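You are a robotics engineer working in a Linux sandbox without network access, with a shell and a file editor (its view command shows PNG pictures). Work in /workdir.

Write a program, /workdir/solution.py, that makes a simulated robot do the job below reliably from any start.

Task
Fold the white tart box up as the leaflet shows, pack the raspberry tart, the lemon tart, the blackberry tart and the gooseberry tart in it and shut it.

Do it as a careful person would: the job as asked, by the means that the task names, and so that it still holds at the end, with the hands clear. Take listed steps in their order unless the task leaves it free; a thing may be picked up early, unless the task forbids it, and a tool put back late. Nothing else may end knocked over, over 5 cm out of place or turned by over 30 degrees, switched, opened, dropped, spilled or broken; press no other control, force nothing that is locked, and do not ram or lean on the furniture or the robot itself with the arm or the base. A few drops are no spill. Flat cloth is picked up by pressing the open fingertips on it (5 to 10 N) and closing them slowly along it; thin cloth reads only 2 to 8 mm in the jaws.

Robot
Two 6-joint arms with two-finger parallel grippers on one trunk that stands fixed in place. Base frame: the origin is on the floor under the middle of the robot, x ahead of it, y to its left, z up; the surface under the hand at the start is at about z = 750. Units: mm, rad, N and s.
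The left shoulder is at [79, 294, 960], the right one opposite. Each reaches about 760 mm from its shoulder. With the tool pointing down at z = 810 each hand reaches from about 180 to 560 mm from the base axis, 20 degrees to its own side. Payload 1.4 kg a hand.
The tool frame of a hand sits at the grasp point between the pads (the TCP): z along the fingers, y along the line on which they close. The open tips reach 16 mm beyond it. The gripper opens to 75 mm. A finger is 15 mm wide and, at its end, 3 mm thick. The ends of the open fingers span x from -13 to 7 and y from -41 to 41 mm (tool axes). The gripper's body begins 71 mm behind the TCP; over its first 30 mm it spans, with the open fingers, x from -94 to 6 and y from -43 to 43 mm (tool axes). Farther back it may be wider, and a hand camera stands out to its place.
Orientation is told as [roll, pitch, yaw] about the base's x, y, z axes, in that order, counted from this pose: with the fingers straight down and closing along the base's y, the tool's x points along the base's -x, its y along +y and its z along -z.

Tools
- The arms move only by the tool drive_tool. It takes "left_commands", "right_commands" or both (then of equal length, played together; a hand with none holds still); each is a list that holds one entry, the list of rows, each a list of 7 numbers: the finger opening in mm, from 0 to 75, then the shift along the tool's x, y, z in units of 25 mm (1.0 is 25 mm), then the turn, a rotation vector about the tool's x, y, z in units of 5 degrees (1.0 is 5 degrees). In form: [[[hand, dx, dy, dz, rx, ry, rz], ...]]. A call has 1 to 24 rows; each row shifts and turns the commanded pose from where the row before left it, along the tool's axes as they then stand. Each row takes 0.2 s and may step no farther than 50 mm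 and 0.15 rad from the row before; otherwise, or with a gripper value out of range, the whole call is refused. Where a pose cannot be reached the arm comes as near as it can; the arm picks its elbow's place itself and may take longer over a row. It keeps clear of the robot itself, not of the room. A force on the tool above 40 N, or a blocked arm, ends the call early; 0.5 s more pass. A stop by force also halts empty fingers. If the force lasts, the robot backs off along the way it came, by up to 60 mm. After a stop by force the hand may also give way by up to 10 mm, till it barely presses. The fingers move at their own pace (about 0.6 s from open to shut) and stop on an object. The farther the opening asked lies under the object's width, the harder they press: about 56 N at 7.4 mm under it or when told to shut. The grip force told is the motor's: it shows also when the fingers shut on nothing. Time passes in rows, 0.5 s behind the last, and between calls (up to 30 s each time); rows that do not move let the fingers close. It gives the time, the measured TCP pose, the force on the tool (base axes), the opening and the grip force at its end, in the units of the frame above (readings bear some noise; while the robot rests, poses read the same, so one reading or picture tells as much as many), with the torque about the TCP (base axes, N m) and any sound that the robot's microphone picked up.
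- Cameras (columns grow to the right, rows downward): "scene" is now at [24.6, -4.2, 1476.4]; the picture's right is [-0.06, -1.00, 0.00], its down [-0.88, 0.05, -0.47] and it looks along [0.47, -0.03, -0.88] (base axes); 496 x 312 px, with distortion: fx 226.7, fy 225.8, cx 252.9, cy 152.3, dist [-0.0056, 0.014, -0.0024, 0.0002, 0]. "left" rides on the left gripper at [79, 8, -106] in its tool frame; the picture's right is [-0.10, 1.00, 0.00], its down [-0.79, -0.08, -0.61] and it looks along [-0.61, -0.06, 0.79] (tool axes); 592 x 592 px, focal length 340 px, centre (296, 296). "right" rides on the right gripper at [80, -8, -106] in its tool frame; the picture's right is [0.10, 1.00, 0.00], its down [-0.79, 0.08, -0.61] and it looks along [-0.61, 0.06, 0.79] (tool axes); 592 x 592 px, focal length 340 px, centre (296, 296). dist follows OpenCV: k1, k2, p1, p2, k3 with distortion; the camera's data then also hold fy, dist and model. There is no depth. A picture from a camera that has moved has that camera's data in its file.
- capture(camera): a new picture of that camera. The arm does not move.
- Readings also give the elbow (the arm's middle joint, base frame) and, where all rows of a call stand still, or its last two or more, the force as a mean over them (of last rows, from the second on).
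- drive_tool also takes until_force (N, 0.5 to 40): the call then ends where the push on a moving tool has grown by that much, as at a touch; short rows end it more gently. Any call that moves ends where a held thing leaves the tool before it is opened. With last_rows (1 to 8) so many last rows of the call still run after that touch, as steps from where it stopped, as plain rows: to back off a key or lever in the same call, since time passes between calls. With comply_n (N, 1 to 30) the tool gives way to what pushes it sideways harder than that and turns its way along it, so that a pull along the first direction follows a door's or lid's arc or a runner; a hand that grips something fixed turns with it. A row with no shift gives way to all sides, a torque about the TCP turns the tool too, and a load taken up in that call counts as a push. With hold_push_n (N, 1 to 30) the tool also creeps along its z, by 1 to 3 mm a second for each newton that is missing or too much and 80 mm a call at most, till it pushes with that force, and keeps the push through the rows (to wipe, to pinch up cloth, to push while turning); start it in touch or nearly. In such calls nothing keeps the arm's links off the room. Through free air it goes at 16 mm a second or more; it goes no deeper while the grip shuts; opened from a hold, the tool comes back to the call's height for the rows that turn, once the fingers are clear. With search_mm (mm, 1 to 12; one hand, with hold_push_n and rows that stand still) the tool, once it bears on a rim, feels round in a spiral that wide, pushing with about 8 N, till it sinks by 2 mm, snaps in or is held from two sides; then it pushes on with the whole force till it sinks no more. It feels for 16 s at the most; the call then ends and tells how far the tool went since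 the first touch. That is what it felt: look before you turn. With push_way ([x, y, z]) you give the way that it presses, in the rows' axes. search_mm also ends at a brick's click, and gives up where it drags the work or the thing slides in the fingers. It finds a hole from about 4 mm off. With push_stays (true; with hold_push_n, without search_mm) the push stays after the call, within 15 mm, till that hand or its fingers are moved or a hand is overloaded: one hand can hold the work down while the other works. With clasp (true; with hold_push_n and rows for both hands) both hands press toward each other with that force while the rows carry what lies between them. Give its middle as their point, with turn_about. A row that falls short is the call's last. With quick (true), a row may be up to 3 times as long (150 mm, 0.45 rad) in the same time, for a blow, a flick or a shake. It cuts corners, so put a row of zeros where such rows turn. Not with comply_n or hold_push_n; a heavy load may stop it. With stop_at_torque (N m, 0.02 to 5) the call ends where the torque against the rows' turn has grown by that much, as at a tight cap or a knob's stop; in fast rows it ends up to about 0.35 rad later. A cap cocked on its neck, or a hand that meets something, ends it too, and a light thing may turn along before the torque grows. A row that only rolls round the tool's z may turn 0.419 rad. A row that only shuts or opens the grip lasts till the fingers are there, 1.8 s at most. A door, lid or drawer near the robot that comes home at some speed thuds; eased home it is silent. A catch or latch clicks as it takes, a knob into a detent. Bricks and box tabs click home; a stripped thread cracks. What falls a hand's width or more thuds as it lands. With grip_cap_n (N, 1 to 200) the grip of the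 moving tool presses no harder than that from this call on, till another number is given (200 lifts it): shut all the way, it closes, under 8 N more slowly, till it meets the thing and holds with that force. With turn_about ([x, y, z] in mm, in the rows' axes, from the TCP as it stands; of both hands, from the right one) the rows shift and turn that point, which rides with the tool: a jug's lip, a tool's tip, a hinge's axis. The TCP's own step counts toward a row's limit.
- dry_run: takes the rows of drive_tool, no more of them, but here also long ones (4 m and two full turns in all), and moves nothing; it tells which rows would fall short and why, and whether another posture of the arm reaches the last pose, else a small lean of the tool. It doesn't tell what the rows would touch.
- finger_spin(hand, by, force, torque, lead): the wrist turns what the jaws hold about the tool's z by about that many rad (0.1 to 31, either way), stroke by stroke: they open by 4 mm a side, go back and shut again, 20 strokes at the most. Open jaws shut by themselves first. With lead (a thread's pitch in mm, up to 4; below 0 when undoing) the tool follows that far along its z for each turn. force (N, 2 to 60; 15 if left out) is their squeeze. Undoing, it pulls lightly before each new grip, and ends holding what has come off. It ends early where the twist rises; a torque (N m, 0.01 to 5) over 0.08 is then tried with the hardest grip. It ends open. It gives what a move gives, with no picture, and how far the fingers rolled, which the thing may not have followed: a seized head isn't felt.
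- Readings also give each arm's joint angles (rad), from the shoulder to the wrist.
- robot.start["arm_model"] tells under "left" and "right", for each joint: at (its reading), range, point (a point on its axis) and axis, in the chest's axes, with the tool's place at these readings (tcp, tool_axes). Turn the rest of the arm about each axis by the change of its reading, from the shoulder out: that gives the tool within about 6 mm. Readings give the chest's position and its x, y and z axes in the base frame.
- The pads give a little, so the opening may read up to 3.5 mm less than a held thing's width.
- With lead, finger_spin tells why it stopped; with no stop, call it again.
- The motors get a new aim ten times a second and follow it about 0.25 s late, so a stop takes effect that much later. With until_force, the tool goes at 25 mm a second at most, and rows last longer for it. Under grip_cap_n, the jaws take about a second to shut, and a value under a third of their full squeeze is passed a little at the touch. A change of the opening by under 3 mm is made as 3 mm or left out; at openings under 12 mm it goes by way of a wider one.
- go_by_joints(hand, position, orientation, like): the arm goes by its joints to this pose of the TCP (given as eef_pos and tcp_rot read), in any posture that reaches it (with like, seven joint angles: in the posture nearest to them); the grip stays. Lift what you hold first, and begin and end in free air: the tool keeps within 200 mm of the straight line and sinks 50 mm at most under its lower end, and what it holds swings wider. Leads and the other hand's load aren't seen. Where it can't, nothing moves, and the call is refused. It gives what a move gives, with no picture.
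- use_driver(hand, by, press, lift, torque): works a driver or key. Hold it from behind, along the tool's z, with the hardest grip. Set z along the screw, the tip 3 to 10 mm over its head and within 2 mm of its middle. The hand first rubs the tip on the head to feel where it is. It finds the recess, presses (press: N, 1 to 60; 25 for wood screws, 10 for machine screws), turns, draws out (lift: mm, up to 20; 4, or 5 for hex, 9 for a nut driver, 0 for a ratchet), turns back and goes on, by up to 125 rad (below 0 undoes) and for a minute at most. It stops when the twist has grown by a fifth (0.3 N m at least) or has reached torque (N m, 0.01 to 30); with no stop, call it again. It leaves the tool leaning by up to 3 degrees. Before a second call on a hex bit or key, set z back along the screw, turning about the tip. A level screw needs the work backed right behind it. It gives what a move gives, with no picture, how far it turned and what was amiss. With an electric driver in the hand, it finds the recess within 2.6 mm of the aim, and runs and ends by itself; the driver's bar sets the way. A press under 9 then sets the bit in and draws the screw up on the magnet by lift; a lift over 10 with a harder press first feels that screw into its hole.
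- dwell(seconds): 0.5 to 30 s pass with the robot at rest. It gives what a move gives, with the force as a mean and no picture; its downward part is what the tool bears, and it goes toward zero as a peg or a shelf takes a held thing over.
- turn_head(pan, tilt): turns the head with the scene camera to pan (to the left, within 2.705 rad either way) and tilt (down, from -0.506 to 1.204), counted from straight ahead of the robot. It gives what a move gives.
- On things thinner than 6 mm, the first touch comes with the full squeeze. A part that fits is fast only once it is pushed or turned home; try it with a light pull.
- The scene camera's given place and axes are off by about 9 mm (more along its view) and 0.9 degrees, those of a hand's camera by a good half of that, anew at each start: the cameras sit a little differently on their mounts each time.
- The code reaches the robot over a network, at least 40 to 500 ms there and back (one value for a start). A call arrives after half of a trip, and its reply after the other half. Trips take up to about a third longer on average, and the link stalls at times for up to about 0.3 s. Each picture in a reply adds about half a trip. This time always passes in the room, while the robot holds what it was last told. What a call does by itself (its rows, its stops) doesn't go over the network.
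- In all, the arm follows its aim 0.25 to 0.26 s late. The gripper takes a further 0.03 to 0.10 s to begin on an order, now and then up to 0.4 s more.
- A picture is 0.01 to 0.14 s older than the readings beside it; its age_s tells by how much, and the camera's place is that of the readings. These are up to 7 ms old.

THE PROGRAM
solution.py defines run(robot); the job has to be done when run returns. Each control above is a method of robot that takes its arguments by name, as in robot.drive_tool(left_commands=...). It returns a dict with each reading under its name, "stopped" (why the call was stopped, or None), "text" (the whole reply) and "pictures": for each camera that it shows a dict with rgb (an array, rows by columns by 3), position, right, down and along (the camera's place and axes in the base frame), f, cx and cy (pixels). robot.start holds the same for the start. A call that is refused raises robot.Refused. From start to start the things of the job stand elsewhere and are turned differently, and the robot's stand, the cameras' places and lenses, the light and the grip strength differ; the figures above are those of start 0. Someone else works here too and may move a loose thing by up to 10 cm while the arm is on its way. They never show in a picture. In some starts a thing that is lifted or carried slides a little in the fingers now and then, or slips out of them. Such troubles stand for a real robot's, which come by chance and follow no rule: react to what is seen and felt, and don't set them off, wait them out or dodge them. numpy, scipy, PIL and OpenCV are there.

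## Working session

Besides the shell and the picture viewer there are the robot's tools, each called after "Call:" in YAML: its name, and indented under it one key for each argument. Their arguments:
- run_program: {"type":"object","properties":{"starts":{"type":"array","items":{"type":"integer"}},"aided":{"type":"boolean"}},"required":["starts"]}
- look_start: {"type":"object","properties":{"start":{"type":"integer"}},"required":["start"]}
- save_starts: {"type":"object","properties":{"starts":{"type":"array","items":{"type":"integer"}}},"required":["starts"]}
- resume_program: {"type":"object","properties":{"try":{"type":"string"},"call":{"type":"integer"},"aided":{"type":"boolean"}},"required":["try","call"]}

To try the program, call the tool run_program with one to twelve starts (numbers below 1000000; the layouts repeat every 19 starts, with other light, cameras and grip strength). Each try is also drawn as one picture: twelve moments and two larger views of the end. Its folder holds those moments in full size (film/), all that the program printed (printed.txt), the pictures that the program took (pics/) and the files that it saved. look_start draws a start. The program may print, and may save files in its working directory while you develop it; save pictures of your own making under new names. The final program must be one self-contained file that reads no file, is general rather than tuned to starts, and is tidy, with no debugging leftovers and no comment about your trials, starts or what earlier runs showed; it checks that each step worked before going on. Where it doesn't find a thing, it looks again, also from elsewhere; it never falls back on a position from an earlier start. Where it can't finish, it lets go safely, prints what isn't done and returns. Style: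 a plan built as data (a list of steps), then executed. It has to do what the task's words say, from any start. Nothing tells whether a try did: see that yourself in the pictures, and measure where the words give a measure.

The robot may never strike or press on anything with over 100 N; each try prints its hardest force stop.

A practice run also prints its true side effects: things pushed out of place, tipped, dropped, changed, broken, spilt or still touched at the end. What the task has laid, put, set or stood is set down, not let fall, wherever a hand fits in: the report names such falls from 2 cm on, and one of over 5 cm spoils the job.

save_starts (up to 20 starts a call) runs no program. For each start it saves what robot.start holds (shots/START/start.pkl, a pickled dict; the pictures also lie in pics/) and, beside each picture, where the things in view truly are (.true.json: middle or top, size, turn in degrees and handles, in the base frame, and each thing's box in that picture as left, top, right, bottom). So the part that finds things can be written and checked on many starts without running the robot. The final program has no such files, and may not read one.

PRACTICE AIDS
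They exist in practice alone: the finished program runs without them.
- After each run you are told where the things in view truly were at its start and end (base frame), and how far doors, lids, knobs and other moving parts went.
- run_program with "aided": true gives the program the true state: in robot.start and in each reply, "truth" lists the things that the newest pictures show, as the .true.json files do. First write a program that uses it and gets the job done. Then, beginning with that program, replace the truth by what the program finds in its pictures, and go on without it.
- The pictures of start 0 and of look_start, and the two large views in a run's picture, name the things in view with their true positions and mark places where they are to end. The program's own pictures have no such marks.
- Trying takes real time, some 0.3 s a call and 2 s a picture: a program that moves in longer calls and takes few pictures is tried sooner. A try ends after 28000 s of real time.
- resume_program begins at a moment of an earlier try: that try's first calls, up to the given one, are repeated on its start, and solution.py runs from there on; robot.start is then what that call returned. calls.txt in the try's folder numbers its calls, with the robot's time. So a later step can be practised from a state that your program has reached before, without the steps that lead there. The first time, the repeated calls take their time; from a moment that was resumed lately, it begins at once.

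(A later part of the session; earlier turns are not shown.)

```bash
cd /workdir && sed -n 1,480p fin/8_steps.py
```

```text
# ---------------------------------------------------------------- getting ready


def find_tarts(rig, view):
    """Finds the baking sheet and the tarts that are not packed yet in the head's picture."""
    discs = [disc for disc in find_discs(view, np.array([420, 0]), 450, TABLE + RIM, 0.26)
             if rig.room.depth[rig.room.cells(disc.middle)] > -20]

    def tarts_round(middle):
        near = [disc for disc in discs if np.linalg.norm(disc.middle - middle) < 85]
        return sum(max((likeness(disc, name) for disc in near), default=0) for name in FILLINGS)

    if rig.sheet is None:
        if not discs:
            raise Trouble("there are no tarts to be seen")
        middles = [(one.middle + other.middle) / 2 for one, other in product(discs, discs)]
        rig.sheet, rig.tarts = rig.room.find_sheet(view, Frame(*max(middles, key=tarts_round)[:2], 0)), {}
    seen = name_tarts(discs, dict.fromkeys(FILLINGS, rig.sheet.origin) | rig.all_tarts())
    rig.tarts |= {name: middle for name, middle in seen.items() if name not in rig.packed}
    rig.sort_things()


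def find_things(rig):
    """Finds the flat blank, the table and the tarts."""
    rig.park(*HANDS)
    for pan, swing in ((-0.1, 60), (-0.35, 180), (0.15, 180)):
        rig.call("turn_head", pan=pan, tilt=1.1)
        rig.room = rig.eye = rig.sheet = None
        with suppress(Trouble):
            find_tarts(rig, rig.survey(reach=260, swing=swing))
            if len(rig.tarts) == len(FILLINGS):
                return
    raise Trouble("the blank and the four tarts are not all to be seen")


def viewpoints(rig, hand):
    """Six poses, all turned differently, from which a hand's camera sees the flat blank."""
    chance, foot = np.random.default_rng(1 + rig.attempt), rig.box.local(rig.arms[hand].chain.points[0])
    for spin in np.linspace(-80, 80, 6):
        options = []
        for x, y, lean, pitch, roll, slant, far in chance.uniform((-70, -170, 0, -10, -20, 17, 190),
                                                                 (70, 150, 25, 15, 20, 40, 320), (60, 7)):
            facing = np.degrees(np.arctan2(y - foot[1], x - foot[0]))
            rotation = attitude(facing, lean) @ DOWN @ about(EZ, spin) @ about(EX, roll) @ attitude(0, pitch)
            tip = np.array([x, y, 0]) - rotation @ (far * np.array([-sin(slant), 0, cos(slant)]) + CAMERA)
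            if tip[2] > 55:
                options.append(Option(hand, far / 100, [Pose(tip, rotation, 75)]))
        worths = np.minimum(rig.comfort([rig.box], options, 35)[0], 30) - [option.cost for option in options]
        yield options[worths.argmax()].poses[0]


def see_blank(view, box, shape):
    """Fits the flat blank in a picture whose camera may lean by some degrees more than it is read."""
    (eye, axes), fits = view.pose, []
    for lean, way in [(0, 0), *product([4], (0, 180, 60, 240, 120, 300))]:
        view.pose, view.spread = (eye, about((cos(way), sin(way), 0), lean) @ axes), np.repeat([0.05, 12.0], 3)
        fit = align(view, box, shape, 70, 14)
        view.pose, view.spread = fit.pose, np.repeat([0.1, 30.0], 3)
        fits.append(Fit(view, fit.box, shape, [0.01] * 3).refine(6, 4, 2, 2))
        if fits[-1].share > 0.93 and fits[-1].length > 300:
            break
    return max(fits, key=Fit.support)


def calibrate(rig):
    """Learns where the hands and cameras truly are, from pictures of the flat blank."""
    rig.eye = None
    rig.survey()
    guess = rig.box
    for hand in HANDS[::-1]:
        arm, pictures = rig.arms[hand], []
        arm.sightings, tints = [], []
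        for pose in viewpoints(rig, hand):
            rig.travel(hand, pose)
            view = rig.view(hand)
            pictures.append(view.rgb)
            fit = see_blank(view, guess, rig.shape)
            if fit.share > 0.75 and fit.length > 250:
                arm.add_sighting(arm.joints(rig.reply), fit)
                tints.append((view.wood, view.white))
        pixels = find_finger_tips(pictures)
        arm.tips = None if pixels is None else ((view.focal, view.centre), pixels, rig.width(hand))
        rig.park(hand)
        if len(arm.sightings) < 3:
            raise Trouble(f"the {hand} hand has seen too little of the blank")
        rig.tints[hand] = np.median(tints, 0)
    view = rig.survey()
    if rig.box.distance(guess) > 8:
        raise Trouble("the blank has moved")
    rig.box = fit_errors(list(rig.arms.values()), guess)
    view.spread = np.repeat([0.02, 12.0], 3)
    rig.eye = Fit(view, rig.box, rig.shape, [0.01] * 3).refine(30, 20, 12, 7, 4, 4).pose
    find_tarts(rig, rig.survey(reach=10, swing=2))


# ---------------------------------------------------------------- the sides


class Pinch:
    """A hand over a flat side wall, with one finger on the base and the other beyond the wall's edge."""

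    def __init__(self, grip):
        panel = PANELS[grip.name]
        self.grip, self.out, self.axis, self.length = grip, panel.out, panel.axis, panel.length
        self.hinge = panel.hinge + panel.axis * grip.along + EZ * CARD / 2
        self.rotation = grip.on(Shape({grip.name: 90})).rotation

    def pose(self, inside, roll, width, height=0, press=0):
        """The inner tip stands so far inside the crease, and the hand is rolled about it."""
        tilt = about(self.axis, roll)
        return Pose(self.hinge - inside * self.out + height * EZ + tilt @ self.out * width / 2, tilt @ self.rotation,
                    width, -press * EZ)

    def span(self, inside, angle, overlap, length=None):
        """Roll and opening for the wall at this angle, with its edge (or a point nearer) so far up the outer finger."""
        x, z = np.array([cos(angle), sin(angle)]) * (length or self.length) + (inside, 0)
        width = np.sqrt(x * x + z * z - overlap * overlap)
        return np.degrees(np.arctan2(z, x) - np.arctan2(overlap, width)), width

    def biting(self, angle, overlap, width=None, out=0):
        """The upright hand with the wall's edge so far up its outer finger."""
        width = overlap / np.tan(np.radians(angle)) + CARD / sin(angle) if width is None else width
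        edge = self.hinge + self.out * (self.length * cos(angle) + CARD / 2 * sin(angle))
        height = self.length * sin(angle) - CARD - overlap
        return Pose(edge + self.out * (out - width / 2) + EZ * height, self.rotation, width)


def pinch_options(rig, sides):
    options = []
    for side in sides:
        for grip in grips(side, (-45, -22, 0, 22, 45), (-12, 0, 12)):
            pinch = Pinch(grip)
            poses = [pinch.pose(20, 0, 75, 30), pinch.pose(20, -2, 75), pinch.pose(14, 34, 58),
                     grip.around(Shape({side: 50}), Shape({side: 90}), 50).back(45)]
            if min(rig.shape.but({side: 0}).gap(pose.balls()[8:], family(side)) for pose in poses) > 3:
                cost = abs(grip.along) / 10 + abs(grip.lean) / 2
                options += [Option(hand, cost + (hand == "left") * 2, poses, pinch) for hand in HANDS]
    return options


def nick(rig, hand, pinch, angle):
    """Pinches a wall by its edge and rolls the hand, so that the crease keeps a first bend."""
    flat, press = angle < 5, 14
    roll, overlap, squeeze = (-2.2, 0, 13) if flat else (-0.5, pinch.length * sin(angle) + 0.5, 8)
    top = 38 + 1.2 * angle
    rig.go(hand, pinch.pose(20, roll, 75, 6), speed=6, rest=2)
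    rig.glance(hand, 12, 3)
    rig.go(hand, pinch.pose(20, roll, 75, 5), rest=1)
    rig.settle(hand)
    rig.go(hand, pinch.pose(20, roll, 75), pinch.pose(20, roll, 75, press=press), speed=3, rest=2)
    press += np.clip(0.6 * (22 - rig.reply[hand + "_contact_force"][2]), -4, 6)
    shutting = [pinch.pose(20 + flat * (width - 75) / 4, roll, width, 0, press) for width in (72, *range(69, 59, -1))]
    rig.go(hand, *shutting[:2], speed=99, cap=200)
    rig.go(hand, *(pose.but(width=0) for pose in shutting[2:]), speed=99, rest=2, cap=squeeze)
    width = rig.width(hand)
    inside = width - pinch.length * cos(angle)
    if inside > 5:
        spans = [(early, width) for early in np.arange(roll, 3, 0.6)]
        spans += [pinch.span(inside, now, overlap) for now in np.arange(angle + 6, top + 1, 2)]
        rig.go(hand, *(pinch.pose(inside, *span, press=press).but(width=0) for span in spans), speed=99, rest=20)
        roll = pinch.span(inside, top, overlap)[0]
    inside = max(inside, 5)
    opening = np.linspace(rig.width(hand), 75, 5)[1:]
    rig.go(hand, *(pinch.pose(inside, roll, width, press=5) for width in opening), speed=99, cap=200)
    rig.go(hand, pinch.pose(inside, roll, 75), pinch.pose(inside, roll, 75, 8), pinch.pose(inside, 0, 75, 8),
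           pinch.pose(20, 0, 75, 30), spin=5)
    rig.shape = rig.shape.but({pinch.grip.name: rest_after(top)})


def bite(rig, hand, pinch, angle):
    """Shuts the upright jaws on a wall that stands up a little, which draws it upright between them."""
    overlap, grip = min(pinch.length * sin(angle) - 4, 14), pinch.grip
    width = pinch.biting(angle, overlap).width
    rig.go(hand, pinch.biting(angle, overlap, 75, 10), speed=5, rest=1)
    rig.go(hand, pinch.biting(angle, overlap, width + 6, 3), speed=4, rest=2, cap=200)
    path = [pinch.biting(now, overlap) for now in (angle, angle, *np.arange(angle, 88.1, 2))]
    rig.go(hand, *(pose.but(width=(pose.width - 12) * (pose.width > 24)) for pose in path), speed=99)
    rig.pause(4)
    rig.shape = rig.shape.but({grip.name: 50 if rig.width(hand) > 1 else angle})
    let_side_go(rig, hand, Grip(grip.name, grip.along, pinch.length - overlap, grip.lean, grip.flip))


def raise_side(rig, sides):
    """Brings the handiest of these side walls a stage further up."""
    options = pinch_options(rig, sides)
    if max(rig.shape[side] for side in SIDES) > 35:
        ground = np.r_[ON_TABLE * [1, 0.8, 1], [PANELS[sides[0]].out * 150]]
        arrange(rig, [options], (385, -225, -10), ground=ground)
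    for i, option in enumerate(options):
        pinch = option.detail
        depth = rig.room.depth[rig.room.cells(rig.box.world(pinch.hinge + 57 * pinch.out))]
        options[i] = option._replace(cost=option.cost + 2 * max(0, 5 - depth) - rig.shape[pinch.grip.name])
    hand, _, poses, pinch = choose(rig, options)
    side = pinch.grip.name
    rig.park(OTHER[hand])
    rig.travel(hand, poses[0])
    rig.sight(hand)
    (bite if rig.shape[side] > 14.5 else nick)(rig, hand, pinch, rig.shape[side])
    rig.inspect({side: (0, 64)})


def fold_side(rig, side):
    """Folds a side wall far over, so that it springs back upright."""
    stages = [rig.shape.but({side: angle}) for angle in (90, 120, 150, 88)]
    options = grip_options(rig.shape, grips(side, (-45, -20, 0, 20, 45), range(-40, 41, 10), 28), stages, 56)
    option = take_side_to(rig, options, (385, -230, -10) if side == "far side" else (360, -215, -20))
    hand, grip = option.hand, option.detail[0]
    lead(rig, hand, grip, stages[0], stages[2], 4, press=4)
    rig.pause(8)
    lead(rig, hand, grip, stages[2], stages[3], 7, press=2)
    leave(rig, hand, grip.on(stages[3]))
    rig.shape = rig.shape.but({side: 87} | dict.fromkeys(family(side)[1:], -14))
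    rig.inspect({side: (44, 100)})


def stand_sides(rig, count):
    """Works on the side walls until so many of them stand."""
    for _ in range(10):
        low = sorted((side for side in SIDES if rig.shape[side] < 80), key=lambda side: -rig.shape[side])
        if len(low) <= len(SIDES) - count:
            return
        if rig.shape[low[0]] > 35:
            fold_side(rig, low[0])
        else:
            raise_side(rig, low)
    raise Trouble("the side wall does not stay up")


def ear_options(rig, ear):
    """Holds on an ear from above. Where the fingers widen toward the crease, they keep farther from it."""
    side, up = PANELS[ear].parent, PANELS[ear].axis @ PANELS[PANELS[ear].parent].out
    top, depth, lean = (140, 35, 90) if "front" in ear else (149, 39, 80)
    stages = [rig.shape.but({side: 90, ear: angle}) for angle in (max(0, rig.shape[ear]), 45, 90, top, rest_after(top))]
    holds = [Grip(ear, 8 * up, 33, 90 * up, up), Grip(ear, 8 * up, depth, lean * up, -up)]
    return grip_options(rig.shape, holds, stages, 50)


def fold_ears(rig, ears):
    """Turns the ears in while the left hand keeps the blank from spinning."""
    ears, pins, hint = [ear for ear in ears if rig.shape[ear] < 60], [], (390, -260, 0)
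    for x, heading, lean, roll in product((-55, 0, 55), range(45, 151, 15), (30, 45, 53), (90, 270)):
        spot = Pose((x, 174, 4.5), about(EZ, heading) @ about(EY, lean) @ attitude(roll))
        pins.append(Option("left", abs(x) / 30 + (lean > 50), [spot.but(shift=40 * EZ), spot]))
    holds = [ear_options(rig, ear) for ear in ears]
    helpers = [beside(rig, pins, choose(rig, options, [Frame(*hint)]), place=Frame(*hint)) for options in holds]
    arrange(rig, holds + helpers, hint)
    pinned = None
    for ear in ears:
        option = choose(rig, ear_options(rig, ear))
        grip, stages = option.detail
        spot = choose(rig, beside(rig, [one._replace(cost=-6) if one.poses is pinned else one for one in pins], option))
        if spot.poses is not pinned:
            rig.park("right")
            unpin(rig, "left")
            pin(rig, spot, 8)
            pinned = spot.poses
        take(rig, option)
        lead(rig, "right", grip, stages[0], stages[3], 5.5)
        rig.pause(7)
        lead(rig, "right", grip, stages[3], stages[4], 6)
        leave(rig, "right", grip.on(stages[4]), 30)
        rig.shape = rig.shape.but({ear: stages[4][ear]})
    unpin(rig, "left")
    rig.inspect(dict.fromkeys(ears, (50, 100)))


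# ---------------------------------------------------------------- the front and back walls

HEMMED = {"wall top": 81, "inner wall": 99, **dict.fromkeys(("front wall", "far front ear", "near front ear"), 89.5),
          **dict.fromkeys(SIDES, 89.5)}
SPRUNG = {"front wall": 50, "wall top": 50, "inner wall": 60}


def tipping(first, wall, top):
    """The hand's way as it tips the box. It bears down only once it is over the wall, lest the box turn in the jaws."""
    panel, poses = PANELS[wall], []
    for share in np.linspace(0, 1, top // 5 + 1):
        tilt = about(panel.axis, -top * share)
        lift, press = np.interp(share, (0, 0.1, 0.55, 0.8), (0, 7, 7, 0)), np.interp(share, (0.7, 0.95), (0, 6))
        tip = panel.hinge + tilt @ (first.tip - panel.hinge) + lift * EZ
        poses.append(Pose(tip, tilt @ first.rotation, 0, -press * EZ))
    return poses


def tip_box(rig, wall, top, side_angle, rest, hint):
    """Creases a wall by tipping the box onto it against the table."""
    options, lying = [], Shape({name: rig.shape[name] for name in family("lid")[1:]})
    for option in side_options(rig, ["near side"], range(-50, 51, 5)):
        grip = option.detail[0]
        path = tipping(grip.on(rig.shape.but({"near side": side_angle})), wall, top)
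        lever = (PANELS[wall].hinge - path[0].tip) @ PANELS[wall].out
        if lever < 75 and lying.gap(path[-1].balls()) > 4:
            options.append(Option(option.hand, option.cost + (lever - 45) / 4,
                                  option.poses[:3] + path[3::3] + path[-1:], (grip, path)))
    hand, _, _, (grip, path) = take_side_to(rig, options, hint, 0.04)
    rig.go(hand, path[0], spin=3)
    rig.go(hand, *path[:len(path) // 2], spin=4, speed=10)
    rig.go(hand, *path[len(path) // 2:], spin=4, speed=10)
    rig.pause(8)
    rig.go(hand, *path[::-1], spin=5, speed=15)
    let_side_go(rig, hand, grip)
    rig.shape = rig.shape.but({wall: rest})
    rig.inspect({wall: (0, 60)})


def on_inner_wall(wall, top, inner, depth):
    """A point on the outside of the inner wall, and the way into it, with the three front creases at these angles."""
    shape = Shape({"front wall": wall, "wall top": top, "inner wall": inner})
    return shape.point("inner wall", (0, PANELS["inner wall"].hinge[1] + depth, 0)), shape.places["inner wall"][0][:, 2]


def hemming(slope):
    """The left hand with its fingers pointing down and by slope toward the box's back."""
    return about(EX, -slope) @ attitude(0, 22)


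PINCHED = Pose((0, 88, 16), hemming(-3), 12)


def softening(wall, inset):
    """The shut fingers raise the front wall, bend the wall top over the ears and draw it back to bend it further.

    Each row has the three creases' angles, the spot on the inner wall, the hand's slope and its pushes in and down.
    """
    rows = ((wall - 10, 0, 0, 26, 50, 0, 0), (wall + 8, 1, 1, 28, 50, 1, 0), (68, 3, 3, 32, 50, 2, 0),
            (90, 6, 5, 34, 50, 2, 0), (90, 32, 10, 35, 45, 3, 0), (88, 58, 12, 34, 40, 3, 1),
            (80, 80, 10, 32, 35, 1, 4), (65, 95, 7, 30, 35, 0, 5), (50, 106, 4, 28, 35, 0, 6),
            (38, 114, 2, 26, 35, 0, 6))
    poses = []
    for *place, slope, force, down in rows:
        spot, inward = on_inner_wall(*place)
        poses.append(Pose(spot - 2 * inward - inset * EY, hemming(slope), 0, force * inward - down * EZ))
    return [poses[0].but(shift=(0, 35, 60)), poses[0].but(shift=(0, 30, 12))] + poses


def closing():
    """The lower finger stands the front wall up; only then the upper one turns the inner wall down past the ears."""
    def pose(y, z, slope, width, force):
        return Pose((0, y, z) - hemming(slope)[:, 1] * width / 2, hemming(slope), width, -force * EY)

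    standing = (175, 34, 60, 50, 0), (145, 27, 60, 50, 0), (112, 29, 60, 50, 1), (93, 31, 58, 50, 2)
    turning = (64, 2, 28, 31), (78, 3, 28, 31), (90, 8, 28, 30), (90, 32, 32, 24), (90, 58, 39, 16)
    poses = [pose(*row) for row in standing]
    for top, inner, depth, height in turning:
        _, inside, above = on_inner_wall(90, top, inner, depth)[0] - (0, 93, height)
        poses.append(pose(93, height, np.degrees(np.arctan2(above, -inside)), np.hypot(inside, above), 1.5))
    return poses


def seat_tabs(rig):
    """Pinches the double wall. Rolling the jaws one way lifts the tabs over the base, and the other way sinks them."""
    rig.go("left", PINCHED, speed=2)
    rig.go("left", PINCHED.but(width=0), rest=4)
    for slope in (4, 12):
        if rig.width("left") > 13:
            rig.go("left", Pose(PINCHED.tip, hemming(slope)), spin=3, rest=3)
    doubled = rig.width("left") < 15
    rig.go("left", Pose(PINCHED.tip, hemming(-6)), spin=3, rest=10)
    for squeeze, lower in ((25, 0), (15, 0), (10, 1), (7, 2), (4, 3)):
        rig.go("left", PINCHED.but(width=0, shift=-lower * EZ), rest=5, cap=squeeze)
    rig.go("left", PINCHED.but(width=16, shift=-lower * EZ), rest=2, cap=200)
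    rig.go("left", PINCHED.but(width=60), rest=2)
    rig.go("left", PINCHED.but(width=60, shift=58 * EZ), speed=12)
    if doubled and rig.clicks < 2:
        top = PINCHED.but(tip=(0, 88, 51), width=4)
        rig.go("left", top.but(shift=12 * EZ), rest=3)
        rig.go("left", top, *(top.but(push=(0, sideways, -10)) for sideways in (0, 3, -3, 3, 0)), top, speed=4)
    rig.go("left", PINCHED.but(width=60, shift=83 * EZ), speed=12)


def pin_for_hem(rig):
    """Sets the box where the left hand can work on the front wall, and holds its base down with the right."""
    work = Option("left", 0, softening(45, 0) + closing() + [PINCHED, PINCHED.but(shift=85 * EZ)])
    spots = [Pose((0, y, CARD), about(EX, lean) @ attitude(yaw))
             for y, yaw, lean in product((-45, -25), range(0, 360, 45), (0, 15, 30))]
    pins = [Option("right", 40 * (1 + spot.rotation[2, 2]), [spot.but(shift=75 * EZ), spot])
            for spot in spots if rig.shape.gap(spot.balls()[6:], ["base"]) > 10]
    arrange(rig, [[work], pins], (380, -185, -10), 0.08)
    rig.park("left")
    pin(rig, choose(rig, beside(rig, pins, work)), 12)


def bend_wall_top(rig):
    """Creases the wall top, so that it gives before the inner wall does. Each new attempt reaches further in."""
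    pin_for_hem(rig)
    path = softening(min(rig.shape["front wall"], 50), 3 * rig.attempt)
    rig.travel("left", path[0])
    rig.go("left", *path[1:3], speed=8, cap=200)
    rig.go("left", *path[3:], speed=4)
    rig.pause(7)
    free = path[-1].but(push=np.zeros(3))
    rig.go("left", free, free.but(shift=(0, 15, 25)), free.but(shift=(0, 45, 40)), speed=6)
    rig.shape = rig.shape.but({"front wall": 44, "wall top": 60})
    unpin(rig, "right", 80)
    rig.inspect({"front wall": (28, 64), "wall top": (10, 82)}, 20, 6)


def hem(rig):
    """Turns the wall top and the inner wall over the ears and pinches them down until both tabs click."""
    pin_for_hem(rig)
    if rig.shape["front wall"] > 75:
        rig.travel("left", PINCHED.but(width=50, shift=60 * EZ))
        rig.go("left", PINCHED.but(width=50), speed=8, cap=200)
    else:
        path = closing()
        rig.travel("left", path[0])
        rig.go("left", path[1], speed=8, cap=200)
        rig.go("left", *path[2:4], speed=4)
        rig.go("left", *path[4:], speed=3, spin=3)
        rig.pause(2)
    rig.shape = rig.shape.but(HEMMED)
    seat_tabs(rig)
    unpin(rig, "right", 80)
    if rig.clicks < 2:
        rig.shape = rig.shape.but({} if rig.clicks else SPRUNG)
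        raise Trouble("the tabs have not both clicked")
    rig.locked = HEMMED


# ---------------------------------------------------------------- the lid's wings and flap

WINGS = ("near wing", "far wing")
WING_PIN, FLAP_FOLD = 45, 111


def raise_back_wall(rig):
    tip_box(rig, "back wall", 90, 90, 30, (380, -100, -10))


def fold_flap(rig, name, top, hint):
    """Takes a wing or the flap by its faces, in the air, and turns it to the angle top."""
    shape, options = rig.shape, []
    toward_flap = np.sign(PANELS[name].axis @ -EY)
    alongs = [toward_flap * along for along in (-30, -5, 20, 40)] if toward_flap else (-45, 0, 45)
    candidates = grips(name, alongs, range(-60, 61, 12), 18)
    for ahead, raised in product((0, 15, 30), (-8, 0, 15, 30)):
        first = shape.but({name: shape[name] + ahead})
        last = shape.but({name: top + 4, "back wall": shape["back wall"] + raised})
        stages = [first, blend(first, last, 0.5), last, shape.but({name: max(rest_after(top) + 3, first[name])})]
        options += grip_options(shape, candidates, stages, 72, ahead / 8 + abs(raised) / 6)
    arrange(rig, [options], hint, 0.015, BASE)
    option = choose(rig, options)
    grip, stages = option.detail
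    rig.park("left")
    take(rig, option)
    lead(rig, "right", grip, stages[0], stages[2], 5)
    rig.pause(8)
    lead(rig, "right", grip, stages[2], stages[3], 7)
    leave(rig, "right", grip.on(stages[3]), 30)
    rig.shape = rig.shape.but({name: rest_after(top)})
    rig.inspect({name: (0, max(rest_after(top), shape[name]) + 14)})


def bend_wing(rig, name):
    """Bends a wing as far as one hold allows; the near one needs two holds."""
    if name == "near wing" and rig.shape[name] < 48:
        fold_flap(rig, name, 116, (410, -170, 12))
    else:
        fold_flap(rig, name, 148, (410, -150, -70))


def laying_flat(shape, pinch):
    """The way of open jaws that come down astride a wing and lay the lid on the table."""
    low, inner_tip, flat = pinch.pose(WING_PIN, 0, 75), pinch.pose(WING_PIN, 0, 0).tip, lid_laid_flat(shape)
    poses = [low.but(shift=blend(shape, flat, share).point("lid", inner_tip) - inner_tip) for share in (0, 0.4, 0.7, 1)]
    return [poses[0].but(shift=62 * EZ), poses[0].but(shift=12 * EZ)] + poses


def pressing(pinch, angle, press=12):
    """The jaws' way as they fold a wing flat. Its edge keeps sliding toward the finger's tip, lest it lock."""
    overlaps = (62, 78, 90, 105, 122), (36, 38, 31.5, 23, 16)
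    spans = [pinch.span(WING_PIN, now, np.interp(now, *overlaps)) for now in np.linspace(angle, 122, 7)]
    spans += [pinch.span(WING_PIN, now, 0, 26) for now in (137, 149, 161, 172)]
    return [pinch.pose(WING_PIN, max(roll, 3), width, press=press - 3 * (width < 44))
            for roll, width in [(3, 75), (spans[0][0], 75)] + spans]


def rocking_options(rig, grip):
    """Ways to raise the lid by its wing. With the lid flat the box rocks onto its back wall, and it may stay so."""
    standing, options = rig.shape.but({grip.name: 99}), []
```

```bash
cd /workdir && sed -n 480,951p fin/8_steps.py
```

```text
    standing, options = rig.shape.but({grip.name: 99}), []
    stages = [blend(lid_laid_flat(standing), standing, share) for share in np.linspace(0, 1, 5)]
    for lean in range(-36, 37, 6):
        poses = [Grip(grip.name, grip.along, 10, lean, grip.flip).on(stage) for stage in stages]
        if stages[0].gap(poses[0].but(width=40).balls()[12:], [grip.name]) > 5:
            options.append(Option("right", abs(lean - grip.lean) / 6, poses + [poses[-1].back(55)]))
    return options


def press_wing(rig, name):
    """One finger pins the lid to the table; the other leads the wing nearly flat onto it, so that it stays in."""
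    for least in (48, 70):
        if rig.shape[name] < least:
            bend_wing(rig, name)
    options, flat, angle = [], lid_laid_flat(rig.shape), min(rig.shape[name], 90)
    for grip in grips(name, (-25, 0, 25), range(-24, 25, 12)):
        pinch = Pinch(grip)
        poses = laying_flat(rig.shape, pinch)[:3] + pressing(pinch, angle - 4)
        gap = min(shape.gap(np.array([pose.balls()[12:] for pose in part]), [name]).min()
                  for shape, part in ((rig.shape, poses[:3]), (flat, poses[3:])))
        if gap > 3:
            cost = abs(grip.along) / 12 + abs(grip.lean) / 6 + max(0, 12 - gap) / 2
            options.append(Option("right", cost, poses, pinch))
    hint, ground = (400, -110, -10), np.r_[BASE, [PANELS[name].hinge * [0.8, 1.1, 0]]]
    rocks = rocking_options(rig, choose(rig, options, [Frame(*hint)]).detail.grip)
    arrange(rig, [options, rocks], hint, 0.01, ground)
    hand, _, poses, pinch = choose(rig, options)
    rocking = choose(rig, rocking_options(rig, pinch.grip)).poses
    rig.park(OTHER[hand])
    rig.travel(hand, poses[0])
    down = laying_flat(rig.expect_box(hand), pinch)
    rig.go(hand, *down[:2], speed=10, rest=1, cap=200)
    rig.settle(hand)
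    low, unsure = down[-1].but(shift=6 * EZ), {}
    with suppress(Trouble):
        rig.go(hand, *down[2:-1], low.but(shift=6 * EZ), speed=8)
        free = rig.miss(hand)[2]
        rig.go(hand, down[-1], pressing(pinch, angle, 5)[0], speed=3, rest=2)
        higher = np.clip(rig.miss(hand)[2] - free - 1, -2, 7)
        path = [pose.but(shift=higher * EZ) for pose in pressing(pinch, angle - 4)]
        rig.go(hand, *path, speed=2, spin=2)
        rig.pause(7)
        angle, unsure = 97, {name: (0, 116)}
        rig.go(hand, *path[:0:-1], speed=4, spin=5)
    rig.go(hand, low, speed=4, spin=5)
    rig.go(hand, rocking[0].but(width=40), speed=8, spin=5)
    rig.go(hand, rocking[0].but(width=20), rocking[0], rest=3)
    rig.go(hand, *rocking[1:-1], speed=8, spin=4)
    leave(rig, hand, rocking[-2])
    rig.shape = rig.shape.but({name: angle - 1})
    rig.inspect(unsure)


# ---------------------------------------------------------------- the tarts

SLOTS = {"raspberry": (34, -36), "lemon": (-34, -36), "blackberry": (34, 32), "gooseberry": (-34, 32)}
TART_LEANS = (0, 10, 20, 28, 36)
TART_GRIP, TART_JAWS = 2.5, 47  # The jaws stop at this force, and in any case at this opening.
OVER_WALL, SHUTTING_PLACE = 67, (410, -130, 0)


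def at_tart(middle, yaw, lean, width):
    """The fingers on both sides of a tart's rim."""
    rotation = attitude(yaw, lean)
    return Pose(np.r_[middle[:2], RIM] + rotation @ [3, 0, 10], rotation, width)


def tart_options(rig, middle, others, width):
    """Ways to stand round a tart, clear of the card and of the other tarts; the details are the leans."""
    choices = list(product(range(0, 360, 15), TART_LEANS))
    poses = [at_tart(middle, yaw, lean, width) for yaw, lean in choices]
    balls = np.array([pose.balls() for pose in poses])
    gaps = np.minimum(rig.shape.gap(balls + [0, 0, 5, 0]), rig.shape.gap(balls + [0, 0, 25, 0]))
    for other in others:
        beside_it = np.maximum(np.linalg.norm(balls[..., :2] - other[:2], axis=-1) - TART_RADIUS, 0)
        gaps = np.minimum(gaps, (np.hypot(beside_it, np.maximum(balls[..., 2] - RIM - 2, 0)) - balls[..., 3]).min(-1))
    return [Option(hand, max(0, 9 - gap) + lean / 10, [pose.but(shift=OVER_WALL * EZ), pose], lean)
            for (_, lean), pose, gap in zip(choices, poses, gaps) for hand in HANDS if gap > -1]


def pick_options(rig, name):
    """Ways to take a tart where it is, each with all that speaks against it."""
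    tarts = {other: rig.box.local(middle) for other, middle in rig.all_tarts().items()}
    middle = tarts.pop(name)
    options = tart_options(rig, middle, tarts.values(), 74) or tart_options(rig, middle, tarts.values(), 62)
    if not options:
        raise Trouble(f"there is no room round the {name} tart")
    outward = middle - rig.box.local(rig.sheet.origin)
    outward /= np.linalg.norm(outward[:2])
    high = rig.comfort([rig.box], [option._replace(poses=option.poses[:1]) for option in options], 5)[0]
    comfort = np.minimum(high, rig.comfort([rig.box], options, -30)[0])
    return [option._replace(cost=option.cost + AT_EASE - min(room, AT_EASE)
                            + 6 * abs(np.prod(outward @ option.poses[1].rotation @ [[0, 1], [1, 0], [0, 0]])))
            for option, room in zip(options, comfort)]


def place_options(rig, name, picks):
    """Ways to set a tart in its place, each burdened with the best way to take it with that hand and lean."""
    others = [rig.packed.get(other, np.r_[SLOTS[other], RIM]) for other in SLOTS
              if other in rig.packed or list(SLOTS).index(other) < list(SLOTS).index(name)]
    shifts = plan_grid((0, 0), 8, 2, RIM).reshape(-1, 3)
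    spots = shifts + np.r_[SLOTS[name], 0]
    crowding = sum(np.maximum(0, 66 - np.linalg.norm(spots - other, axis=1)) ** 2 for other in others)
    spot = spots[(crowding + 0.4 * (shifts ** 2).sum(1)).argmin()]
    burden = {(option.hand, option.detail): option.cost for option in sorted(picks, key=lambda option: -option.cost)}
    return [option._replace(cost=option.cost + burden[option.hand, option.detail])
            for option in tart_options(rig, spot, others, 62) if burden.get((option.hand, option.detail), np.inf) < 30]


def route(pick, place, width=TART_JAWS):
    """The way of a tart: low over the table, and just over the wall near the box."""
    poses = [pick.toward(place, share) for share in np.linspace(0, 1, 12)]
    return [pose.but(width=width, shift=EZ * np.interp(np.abs(pose.tip[:2]).max(), (140, 180), (OVER_WALL, 34)))
            for pose in poses]


def best_route(rig, name):
    picks = pick_options(rig, name)
    places = place_options(rig, name, picks)
    if not places:
        raise Trouble(f"the {name} tart is out of reach")
    options = []
    for i in np.argsort(-rig.worth([rig.box], places)[0])[:12]:
        place = places[i]
        alike = sorted((pick for pick in picks if (pick.hand, pick.detail) == (place.hand, place.detail)),
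                       key=lambda pick: pick.cost)[:8]
        for pick in alike:
            way = route(pick.poses[1], place.poses[1])
            turning = np.linalg.norm(rotvec(way[0].rotation.T @ way[-1].rotation))
            gap = rig.shape.gap(np.array([pose.but(width=55).balls() for pose in way])).min()
            options.append(Option(place.hand, place.cost + pick.cost - alike[0].cost + turning + 2 * max(0, 12 - gap),
                                  way + place.poses[1:], (pick.poses[1], place.poses[1])))
    return options[rig.worth([rig.box], options, -20)[0].argmax()]


def spot_tarts(rig, hand, near):
    """The tarts that a hand's camera sees about this point, in the box frame as that hand has it."""
    view, offset = rig.view(hand), rig.arms[hand].offset
    discs = [disc._replace(middle=disc.middle + offset)
             for disc in find_discs(view, rig.box.world(near) - offset, 130, TABLE + RIM - offset[2], 0.35)]
    return {name: rig.box.local(middle) for name, middle in name_tarts(discs, rig.all_tarts()).items()}


def follow_tart(rig, hand, name):
    """Looks at a tart from above; says how far it is from where it was thought to be."""
    middle = rig.box.local(rig.tarts[name])
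    seen = spot_tarts(rig, hand, middle).get(name)
    if seen is None:
        raise Trouble(f"the {name} tart is not where it should be")
    rig.tarts[name] = rig.box.world(seen)
    if np.abs(seen[:2] - SLOTS[name]).max() < 16:
        rig.packed[name] = seen
    return (seen - middle) * [1, 1, 0]


def holds_tart(rig, hand):
    """Whether the jaws press on something of a tart's width. So light a grip is read more than once."""
    forces = []
    for _ in range(3):
        rig.pause(0.5)
        forces.append(rig.reply[hand + "_gripper_force"])
    return rig.width(hand) < 55 and np.mean(forces) > 0.55


def make_ready(rig):
    """Slides the box to where the tarts can be set in and, if one place serves for both, the lid be shut."""
    find_tarts(rig, rig.survey())
    demands = [place_options(rig, name, pick_options(rig, name)) for name in FILLINGS if name not in rig.packed]
    demands = [options for options in demands if options]
    place = best_place(rig, demands + lid_demands(rig), SHUTTING_PLACE, 0.03, BASE)
    if min(rig.worth([place], options).max() for options in demands) < 5:
        place = best_place(rig, demands, SHUTTING_PLACE, 0.02, BASE)
    bring(rig, place)


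def pack(rig, name):
    """Takes a tart gently by its rim and sets it in its place in the box."""
    rig.tarts[name] = rig.all_tarts()[name]
    rig.packed.pop(name, None)
    find_tarts(rig, rig.survey())
    rig.inspect({})
    hand, _, _, (pick, place) = best_route(rig, name)
    rig.park(OTHER[hand])
    rig.travel(hand, pick.but(shift=(OVER_WALL + 15) * EZ))
    for height, most in ((50, 25), (24, 12)):
        shift = follow_tart(rig, hand, name)
        if name in rig.packed:
            return
        if np.linalg.norm(shift) > most:
            raise Trouble(f"the {name} tart has moved")
        pick = pick.but(shift=shift)
        rig.go(hand, pick.but(shift=height * EZ), speed=10, rest=1)
    rig.settle(hand, within=3)
    rig.go(hand, pick, speed=6, rest=1)
    rig.go(hand, pick.but(width=pick.width - 6), rest=1, cap=TART_GRIP)
    rig.go(hand, pick.but(width=TART_JAWS - rig.attempt // 2), rest=14)
    if not holds_tart(rig, hand):
        raise Trouble(f"the {name} tart is not in the jaws")
    carry_tart(rig, hand, name, pick, place)
    follow_tart(rig, hand, name)
    if name not in rig.packed:
        raise Trouble(f"the {name} tart is not in its place")


def carry_tart(rig, hand, name, pick, place):
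    """Takes the tart in the jaws to the box; if that goes wrong while it is still held, it is put back."""
    arm, way, box = rig.arms[hand], route(pick, place, rig.goal(hand).width), rig.box
    arm.holding = True
    try:
        rig.go(hand, way[0], speed=7)
        rig.go(hand, *way, speed=16, spin=5, rest=1)
        if not (rig.glance(hand) or look_from_way(rig, hand, way) or rig.attempt):
            raise Trouble("the box is not where it should be")
        set_down(rig, hand, place)
    except Trouble:
        if arm.holding and holds_tart(rig, hand):
            way = [pose.seen_from(rig.box, box) for pose in way]
            reached = np.argmin([np.linalg.norm(pose.tip - rig.goal(hand).tip) for pose in way])
            rig.go(hand, *way[reached::-1], speed=16, spin=5)
            set_down(rig, hand, pick.seen_from(rig.box, box))
        raise
    finally:
        rig.tarts[name] = rig.box.world(np.r_[rig.goal(hand).tip[:2], RIM])


def look_from_way(rig, hand, way):
    """Goes back along the way to where more of the box shows, seeks it and returns; says whether it was found."""
    lookouts = [(i, pose.but(shift=rise * EZ)) for i, pose in enumerate(way) for rise in (20, 55)]
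    _, _, (lookout,), i = choose(rig, [Option(hand, rig.prospect(hand, pose)[0] - i / 10, [pose], i)
                                       for i, pose in lookouts])
    rig.go(hand, *way[i:][::-1], lookout, speed=14, spin=5, rest=1)
    seen = rig.glance(hand, 110, 25)
    rig.go(hand, lookout, *way[i:], speed=14, spin=5, rest=1)
    return bool(rig.glance(hand) or seen)


def set_down(rig, hand, pose):
    """Lowers the tart in the jaws to this pose, lets it go and rises."""
    held = pose.but(width=rig.goal(hand).width)
    rig.go(hand, held.but(shift=(rig.goal(hand).tip[2] - pose.tip[2]) * EZ), held.but(shift=30 * EZ), speed=8, rest=1)
    rig.settle(hand, within=4)
    rig.go(hand, held.but(shift=8 * EZ), speed=6)
    rig.arms[hand].holding = False
    rig.go(hand, held, speed=3, rest=2)
    rig.go(hand, pose.but(width=62), rest=8)
    rig.go(hand, pose.but(width=62, shift=(OVER_WALL + 15) * EZ), speed=10, rest=1, cap=200)


def check_tarts(rig):
    """Looks into the box once more; a tart that is not seen in its place is seen to."""
    rig.inspect({})
    lookouts = [Option(hand, lean / 10, [at_tart(np.zeros(2), yaw, lean, 75).but(shift=130 * EZ)])
                for hand, yaw, lean in product(HANDS, range(0, 360, 30), TART_LEANS)]
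    hand, _, (pose,), _ = choose(rig, [option for option in lookouts if rig.shape.gap(option.poses[0].balls()) > 25])
    rig.park(OTHER[hand])
    rig.travel(hand, pose)
    seen = spot_tarts(rig, hand, np.zeros(3))
    for name in FILLINGS:
        if name not in seen or np.abs(seen[name][:2] - SLOTS[name]).max() > 20:
            pack(rig, name)


# ---------------------------------------------------------------- the lid


def slanted(slope, sideways, yaw):
    """A hand whose fingers point down and by slope toward the box's front."""
    return about(EX, slope) @ about(EY, -sideways) @ attitude(yaw)


def lid_options(rig):
    """Ways for a finger tip to raise the lid from behind and bring it over until the wings are between the sides.

    Each row has the angles of the back wall and the lid, how far from its crease the lid is pushed, and the way gone.
    A lid that already leans over is pushed near its crease, so that its wings can ride over the back ears.
    """
    wall, lid = rig.shape["back wall"], max(rig.shape["lid"], 0)
    rows = [(wall - 8, 0, 152, 0), (wall + 10, 3, 160, 0.1), (65, 8, 160, 0.3), (90, 12, 152, 0.5), (91, 30, 130, 0.6),
            (91, 48, 104, 0.7), (91, 62, 90, 0.8)]
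    if lid > 35:
        rows = [(back, over, max(30, 90 * gone - 15), gone) for back, over, _, gone in rows]
    stages = [with_lid(rig.shape, np.clip(back, wall - 8, 91), max(over, lid)) for back, over, _, _ in rows]
    options = []
    for yaw, first, middle, sideways in product(range(0, 360, 45), (50, 70), (30, 45, 60), (0, 25, 40, 55)):
        slopes = np.interp([row[3] for row in rows], (0, 0.5, 1), (first, middle, 38))
        poses = [Pose(stage.point("lid", (-20 * gone, PANELS["lid"].hinge[1] - far, -2)), slanted(slope, sideways, yaw))
                 for stage, (_, _, far, gone), slope in zip(stages, rows, slopes)]
        gap = min(stage.gap(pose.but(shift=-4 * stage.places["lid"][0][:, 2]).balls())
                  for stage, pose in zip(stages, poses))
        if gap > -4:
            options.append(Option("right", (70 - first + abs(45 - middle)) / 10 + max(0, sideways - 40) / 5,
                                  [poses[0].back(50)] + poses))
    return options


def stop_options(rig, hand, spot, slopes, way_in, lids):
    """Ways to stand the finger tips, if possible apart, against a wall and clear of the lid at these angles."""
    options, stages = [], [with_lid(rig.shape, 90, lid, 60) for lid in lids]
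    for slope, sideways, yaw in product(slopes, (0, 20, 40), range(0, 360, 45)):
        apart = yaw % 180 == 90 and not sideways
        pose = Pose(spot, slanted(slope, sideways, yaw), 50 * apart)
        gap = min(stage.gap(pose.balls()[8:]) for stage in stages)
        if gap > 8:
            options.append(Option(hand, max(0, 20 - gap) / 2 + 4 * (not apart) + sideways / 20,
                                  [pose.but(shift=shift) for shift in way_in] + [pose]))
    return options


def tuck_options(rig):
    """Ways for one finger to hold the lid down while the other folds the flap till it lies flat on it and leads it in.

    Each row has the lid's rise, the hand's roll against it, how far the front tip is past the crease, the opening,
    and the pushes along the lid and down. The front finger lets go before it rises, or it would lift the flap.
    """
    rows = ((23, 21, 40, 74, 0, 0), (23, 21, 16, 72, 0, 0), (23, 24, 5, 64, 2, 1), (23, 25, -4, 58, 4, 2),
            (23, 25, -8, 55, 5, 2), (15, 24, -5, 58, 4, 3), (8, 22, -3, 58, 3, 4),
            (5.5, 14, 14, 74, 1, 3), (3, 4, 18, 75, 0, 2), (0, -5, 19, 75, 0, 0))
    options = []
    for sideways, yaw in [*product((-15, 0, 15, 30), (0, 180)), (-30, 180), (40, 0), (50, 0)]:
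        poses = []
        for rise, roll, past, width, along, down in rows:
            rise = rise if rise > 20 else max(rise - 1.5 * (rig.attempt % 3), 0)
            lid = with_lid(rig.shape, 88, 92 - rise)
            front_tip = np.array([0, PANELS["flap"].hinge[1] - past, 0])
            middle = lid.point("lid", front_tip + width / 2 * (cos(roll) * EY + sin(roll) * EZ))
            poses.append(Pose(middle, slanted(rise - roll, sideways, yaw), width,
                              along * lid.places["lid"][0][:, 1] - down * EZ))
        path = [poses[0].but(shift=40 * EZ), *poses, poses[-1].but(shift=50 * EZ)]
        options.append(Option("left", abs(sideways) / 7, path))
    return options


def lid_demands(rig):
    return [lid_options(rig), tuck_options(rig),
            stop_options(rig, "left", (0, 96, 34), (-57, -54, -45), [(0, 15, 30), (0, 8, 0)], (48, 55, 62)),
            stop_options(rig, "right", (0, -95, 48), (35, 45), [(0, -35, 30), (0, -28, 0)], (78,))]


def with_lid(shape, *angles):
    return shape.but(dict(zip((*HINGES, "flap"), angles)))


def see_lid(rig):
    """Finds how the lid stands: roughly with the head's camera, then from nearby. Tarts show unless it hides them."""
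    def doubt_lid():
        back, lid = (rig.shape[hinge] for hinge in HINGES)
        rig.other_shapes = [with_lid(rig.shape, min(back + more, 90), min(lid + more, 92)) for more in (-12, 12)]

    def merit(fit):
        lid, cover = (view.silhouette(fit.box, fit.shape, fit.pose, names) for names in (["lid"], family("lid")))
        missing = view.at((view.votes > 0.9) & ~cover, view.project(fit.box.world(tarts), fit.pose)).mean()
        return fit.support() + 0.4 * fit.covering(fit.shape) - 5 * (fillings & lid).sum() - 1500 * missing

    doubt_lid()
    rig.park(*HANDS)
    view, loose = rig.view("scene"), min(rig.shape["flap"], 66)
    fillings = opened(view.vivid, 4)
    tarts = np.array([plan_grid(middle[:2], 10, 10, RIM) for middle in rig.packed.values()])
    untucked = (31, 0), (45, 0), (45, 17), (48, 33), (49, 44), (68, 45), (86, 45), (86, 68)
    guesses = [with_lid(rig.shape, *angles, loose) for angles in untucked]
    guesses += [with_lid(rig.shape, *angles) for angles in ((52, 55, loose), (52, 55, 0), (87, 83, 100), (88, 92, 92))]
    box = max((align(view, rig.box, guess, 130, 25) for guess in guesses), key=merit).box
    fits = [Fit(view, box, guess, [8, 8, 3], dict.fromkeys(HINGES, 5.0)) for guess in guesses]
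    fit = max((fit.refine(20, 14, 9, 6, 4, 3) for fit in fits), key=merit)
    rig.box, rig.shape = fit.box, fit.shape
    for name in WINGS if is_tucked(fit.shape) else ():
        inside, outside = (fit.shape.but({name: angle}) for angle in (95, 0))
        rig.shape = rig.shape.but({name: 0 if fit.covering(outside) > fit.covering(inside) + 120 else 95})
    doubt_lid()
    rig.inspect({name: (rig.shape[name] - 16, min(rig.shape[name] + 16, 96)) for name in HINGES}, 14, 4)
    rig.other_shapes = []


def lower_lid(rig):
    """Brings the lid over with one hand while the other keeps the box from sliding, and guides the flap in."""
    lids, tucks, fronts, backs = demands = lid_demands(rig)
    if min(rig.worth([rig.box], options).max() for options in demands) < 5:
        arrange(rig, demands, SHUTTING_PLACE, 0.06, BASE)
    partners = [choose(rig, beside(rig, lids, tuck._replace(poses=tuck.poses[:2]), slice(-1, None))) for tuck in tucks]
    tuck, lid = max(zip(tucks, partners), key=lambda pair: rig.worth([rig.box], pair).min())
    front, back = choose(rig, beside(rig, fronts, lid)), choose(rig, beside(rig, backs, tuck))
    rig.park("right")
    rig.travel("left", front.poses[0])
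    rig.go("left", *front.poses, speed=6, rest=1)
    if rig.lag("left") > 12:
        raise Trouble("the front wall is not where it should be")
    rig.travel("right", lid.poses[0])
    try:
        raise_lid(rig, lid.poses)
        rig.go("left", front.poses[-1].but(shift=(0, 45, 20)))
        rig.travel("left", tuck.poses[0], -1)
        rig.go("left", tuck.poses[1], speed=6, rest=2)
        if rig.lag("left") > 14:
            rig.go("left", tuck.poses[0].but(shift=(0, 50, 0)), speed=12)
            raise Trouble("the lid is not where it should be")
    except Trouble:
        reached = np.argmin([np.linalg.norm(pose.tip - rig.goal("right").tip) for pose in lid.poses])
        rig.go("right", *lid.poses[reached::-1], speed=12, spin=5)
        rig.shape = with_lid(rig.shape, 43, 25)
        raise
    rig.shape = with_lid(rig.shape, 88, 69)
    rig.go("right", lid.poses[-1].but(shift=(0, -30, 30)))
    rig.travel("right", back.poses[0], -1)
    rig.go("right", *back.poses[1:], speed=8)
    *folding, flat = tuck.poses[2:6]
    rig.go("left", *folding, flat, speed=3, spin=3)
    rig.go("right", back.poses[-1].but(push=(0, 11, -3)))
    rig.go("left", flat.but(shift=-5 * EY), speed=3, rest=3)
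    felt = (rig.where("left").tip - flat.tip) * EY
    rig.go("left", *(pose.but(shift=felt) for pose in tuck.poses[5:8]), speed=3, spin=3, rest=2)
    rig.settle("left", EZ, 2)
    rig.go("right", back.poses[-1].but(push=(0, 3, -2)))
    rig.go("left", *(pose.but(shift=felt) for pose in tuck.poses[8:-1]), speed=3, spin=3, rest=6)
    rig.go("right", *back.poses[::-1], speed=8)
    rig.go("left", tuck.poses[-1].but(shift=felt), speed=6)
    rig.shape = with_lid(rig.shape, 88, 92, 92)


def raise_lid(rig, poses):
    """Pushes the lid up and over with the right hand, and feels whether a wing catches."""
    for part in (poses[1:-3], *([pose] for pose in poses[-3:])):
        rig.go("right", *part, speed=8, spin=4, rest=2)
        if rig.lag("right") > 13:
            raise Trouble("a wing has caught on the box")
    rig.shape = with_lid(rig.shape, 90, max(62, rig.shape["lid"]))


def press_lid(rig):
    """Presses the lid down level with a finger tip."""
    spots = [Pose((0, 58, 51), slanted(slope, sideways, yaw))
             for slope, sideways, yaw in product((0, -20), (0, 20, 40), range(0, 360, 45))]
    options = [Option(hand, 30 * (1 + spot.rotation[2, 2]), [spot.but(shift=60 * EZ), spot])
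               for spot in spots for hand in HANDS]
    hand, _, (above, level), _ = choose(rig, options)
    rig.park(OTHER[hand])
    rig.travel(hand, above)
    rig.go(hand, level, speed=5, rest=2)
    rig.go(hand, level.but(push=-4 * EZ), rest=12)
    rig.go(hand, level.but(shift=14 * EZ), speed=5)
    rig.go(hand, above)
    rig.shape = with_lid(rig.shape, 88, 92, 92)


def is_tucked(shape):
    return shape["flap"] >= 80 and shape["back wall"] + shape["lid"] > 150


def mend_lid(rig):
    """Bends a wing or the flap again that has given way."""
    if sum(rig.shape[hinge] for hinge in HINGES) < 85:
        rig.inspect(dict.fromkeys(WINGS, (0, 116)))
        for name in WINGS:
            if rig.shape[name] < 85:
                bend_wing(rig, name)
    rig.inspect({"flap": (-20, 84)})
    if rig.shape["flap"] < 45:
        fold_flap(rig, "flap", FLAP_FOLD, SHUTTING_PLACE)


def shut_lid(rig):
    """Shuts the lid from wherever it stands, and looks whether it has stayed shut."""
    if rig.attempt in (1, 3) and sum(rig.shape[hinge] for hinge in HINGES) < 125:
        mend_lid(rig)
    for action in (lower_lid, press_lid)[is_tucked(rig.shape):]:
        action(rig)
        see_lid(rig)
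        if not is_tucked(rig.shape):
            raise Trouble("the flap is not inside the front wall")
    if min(rig.shape[name] for name in WINGS) < 45:
        raise Trouble("a wing has stayed outside")
    if sum(rig.shape[hinge] for hinge in HINGES) < 177 - 2 * rig.attempt:
        raise Trouble("the lid does not lie level")
```

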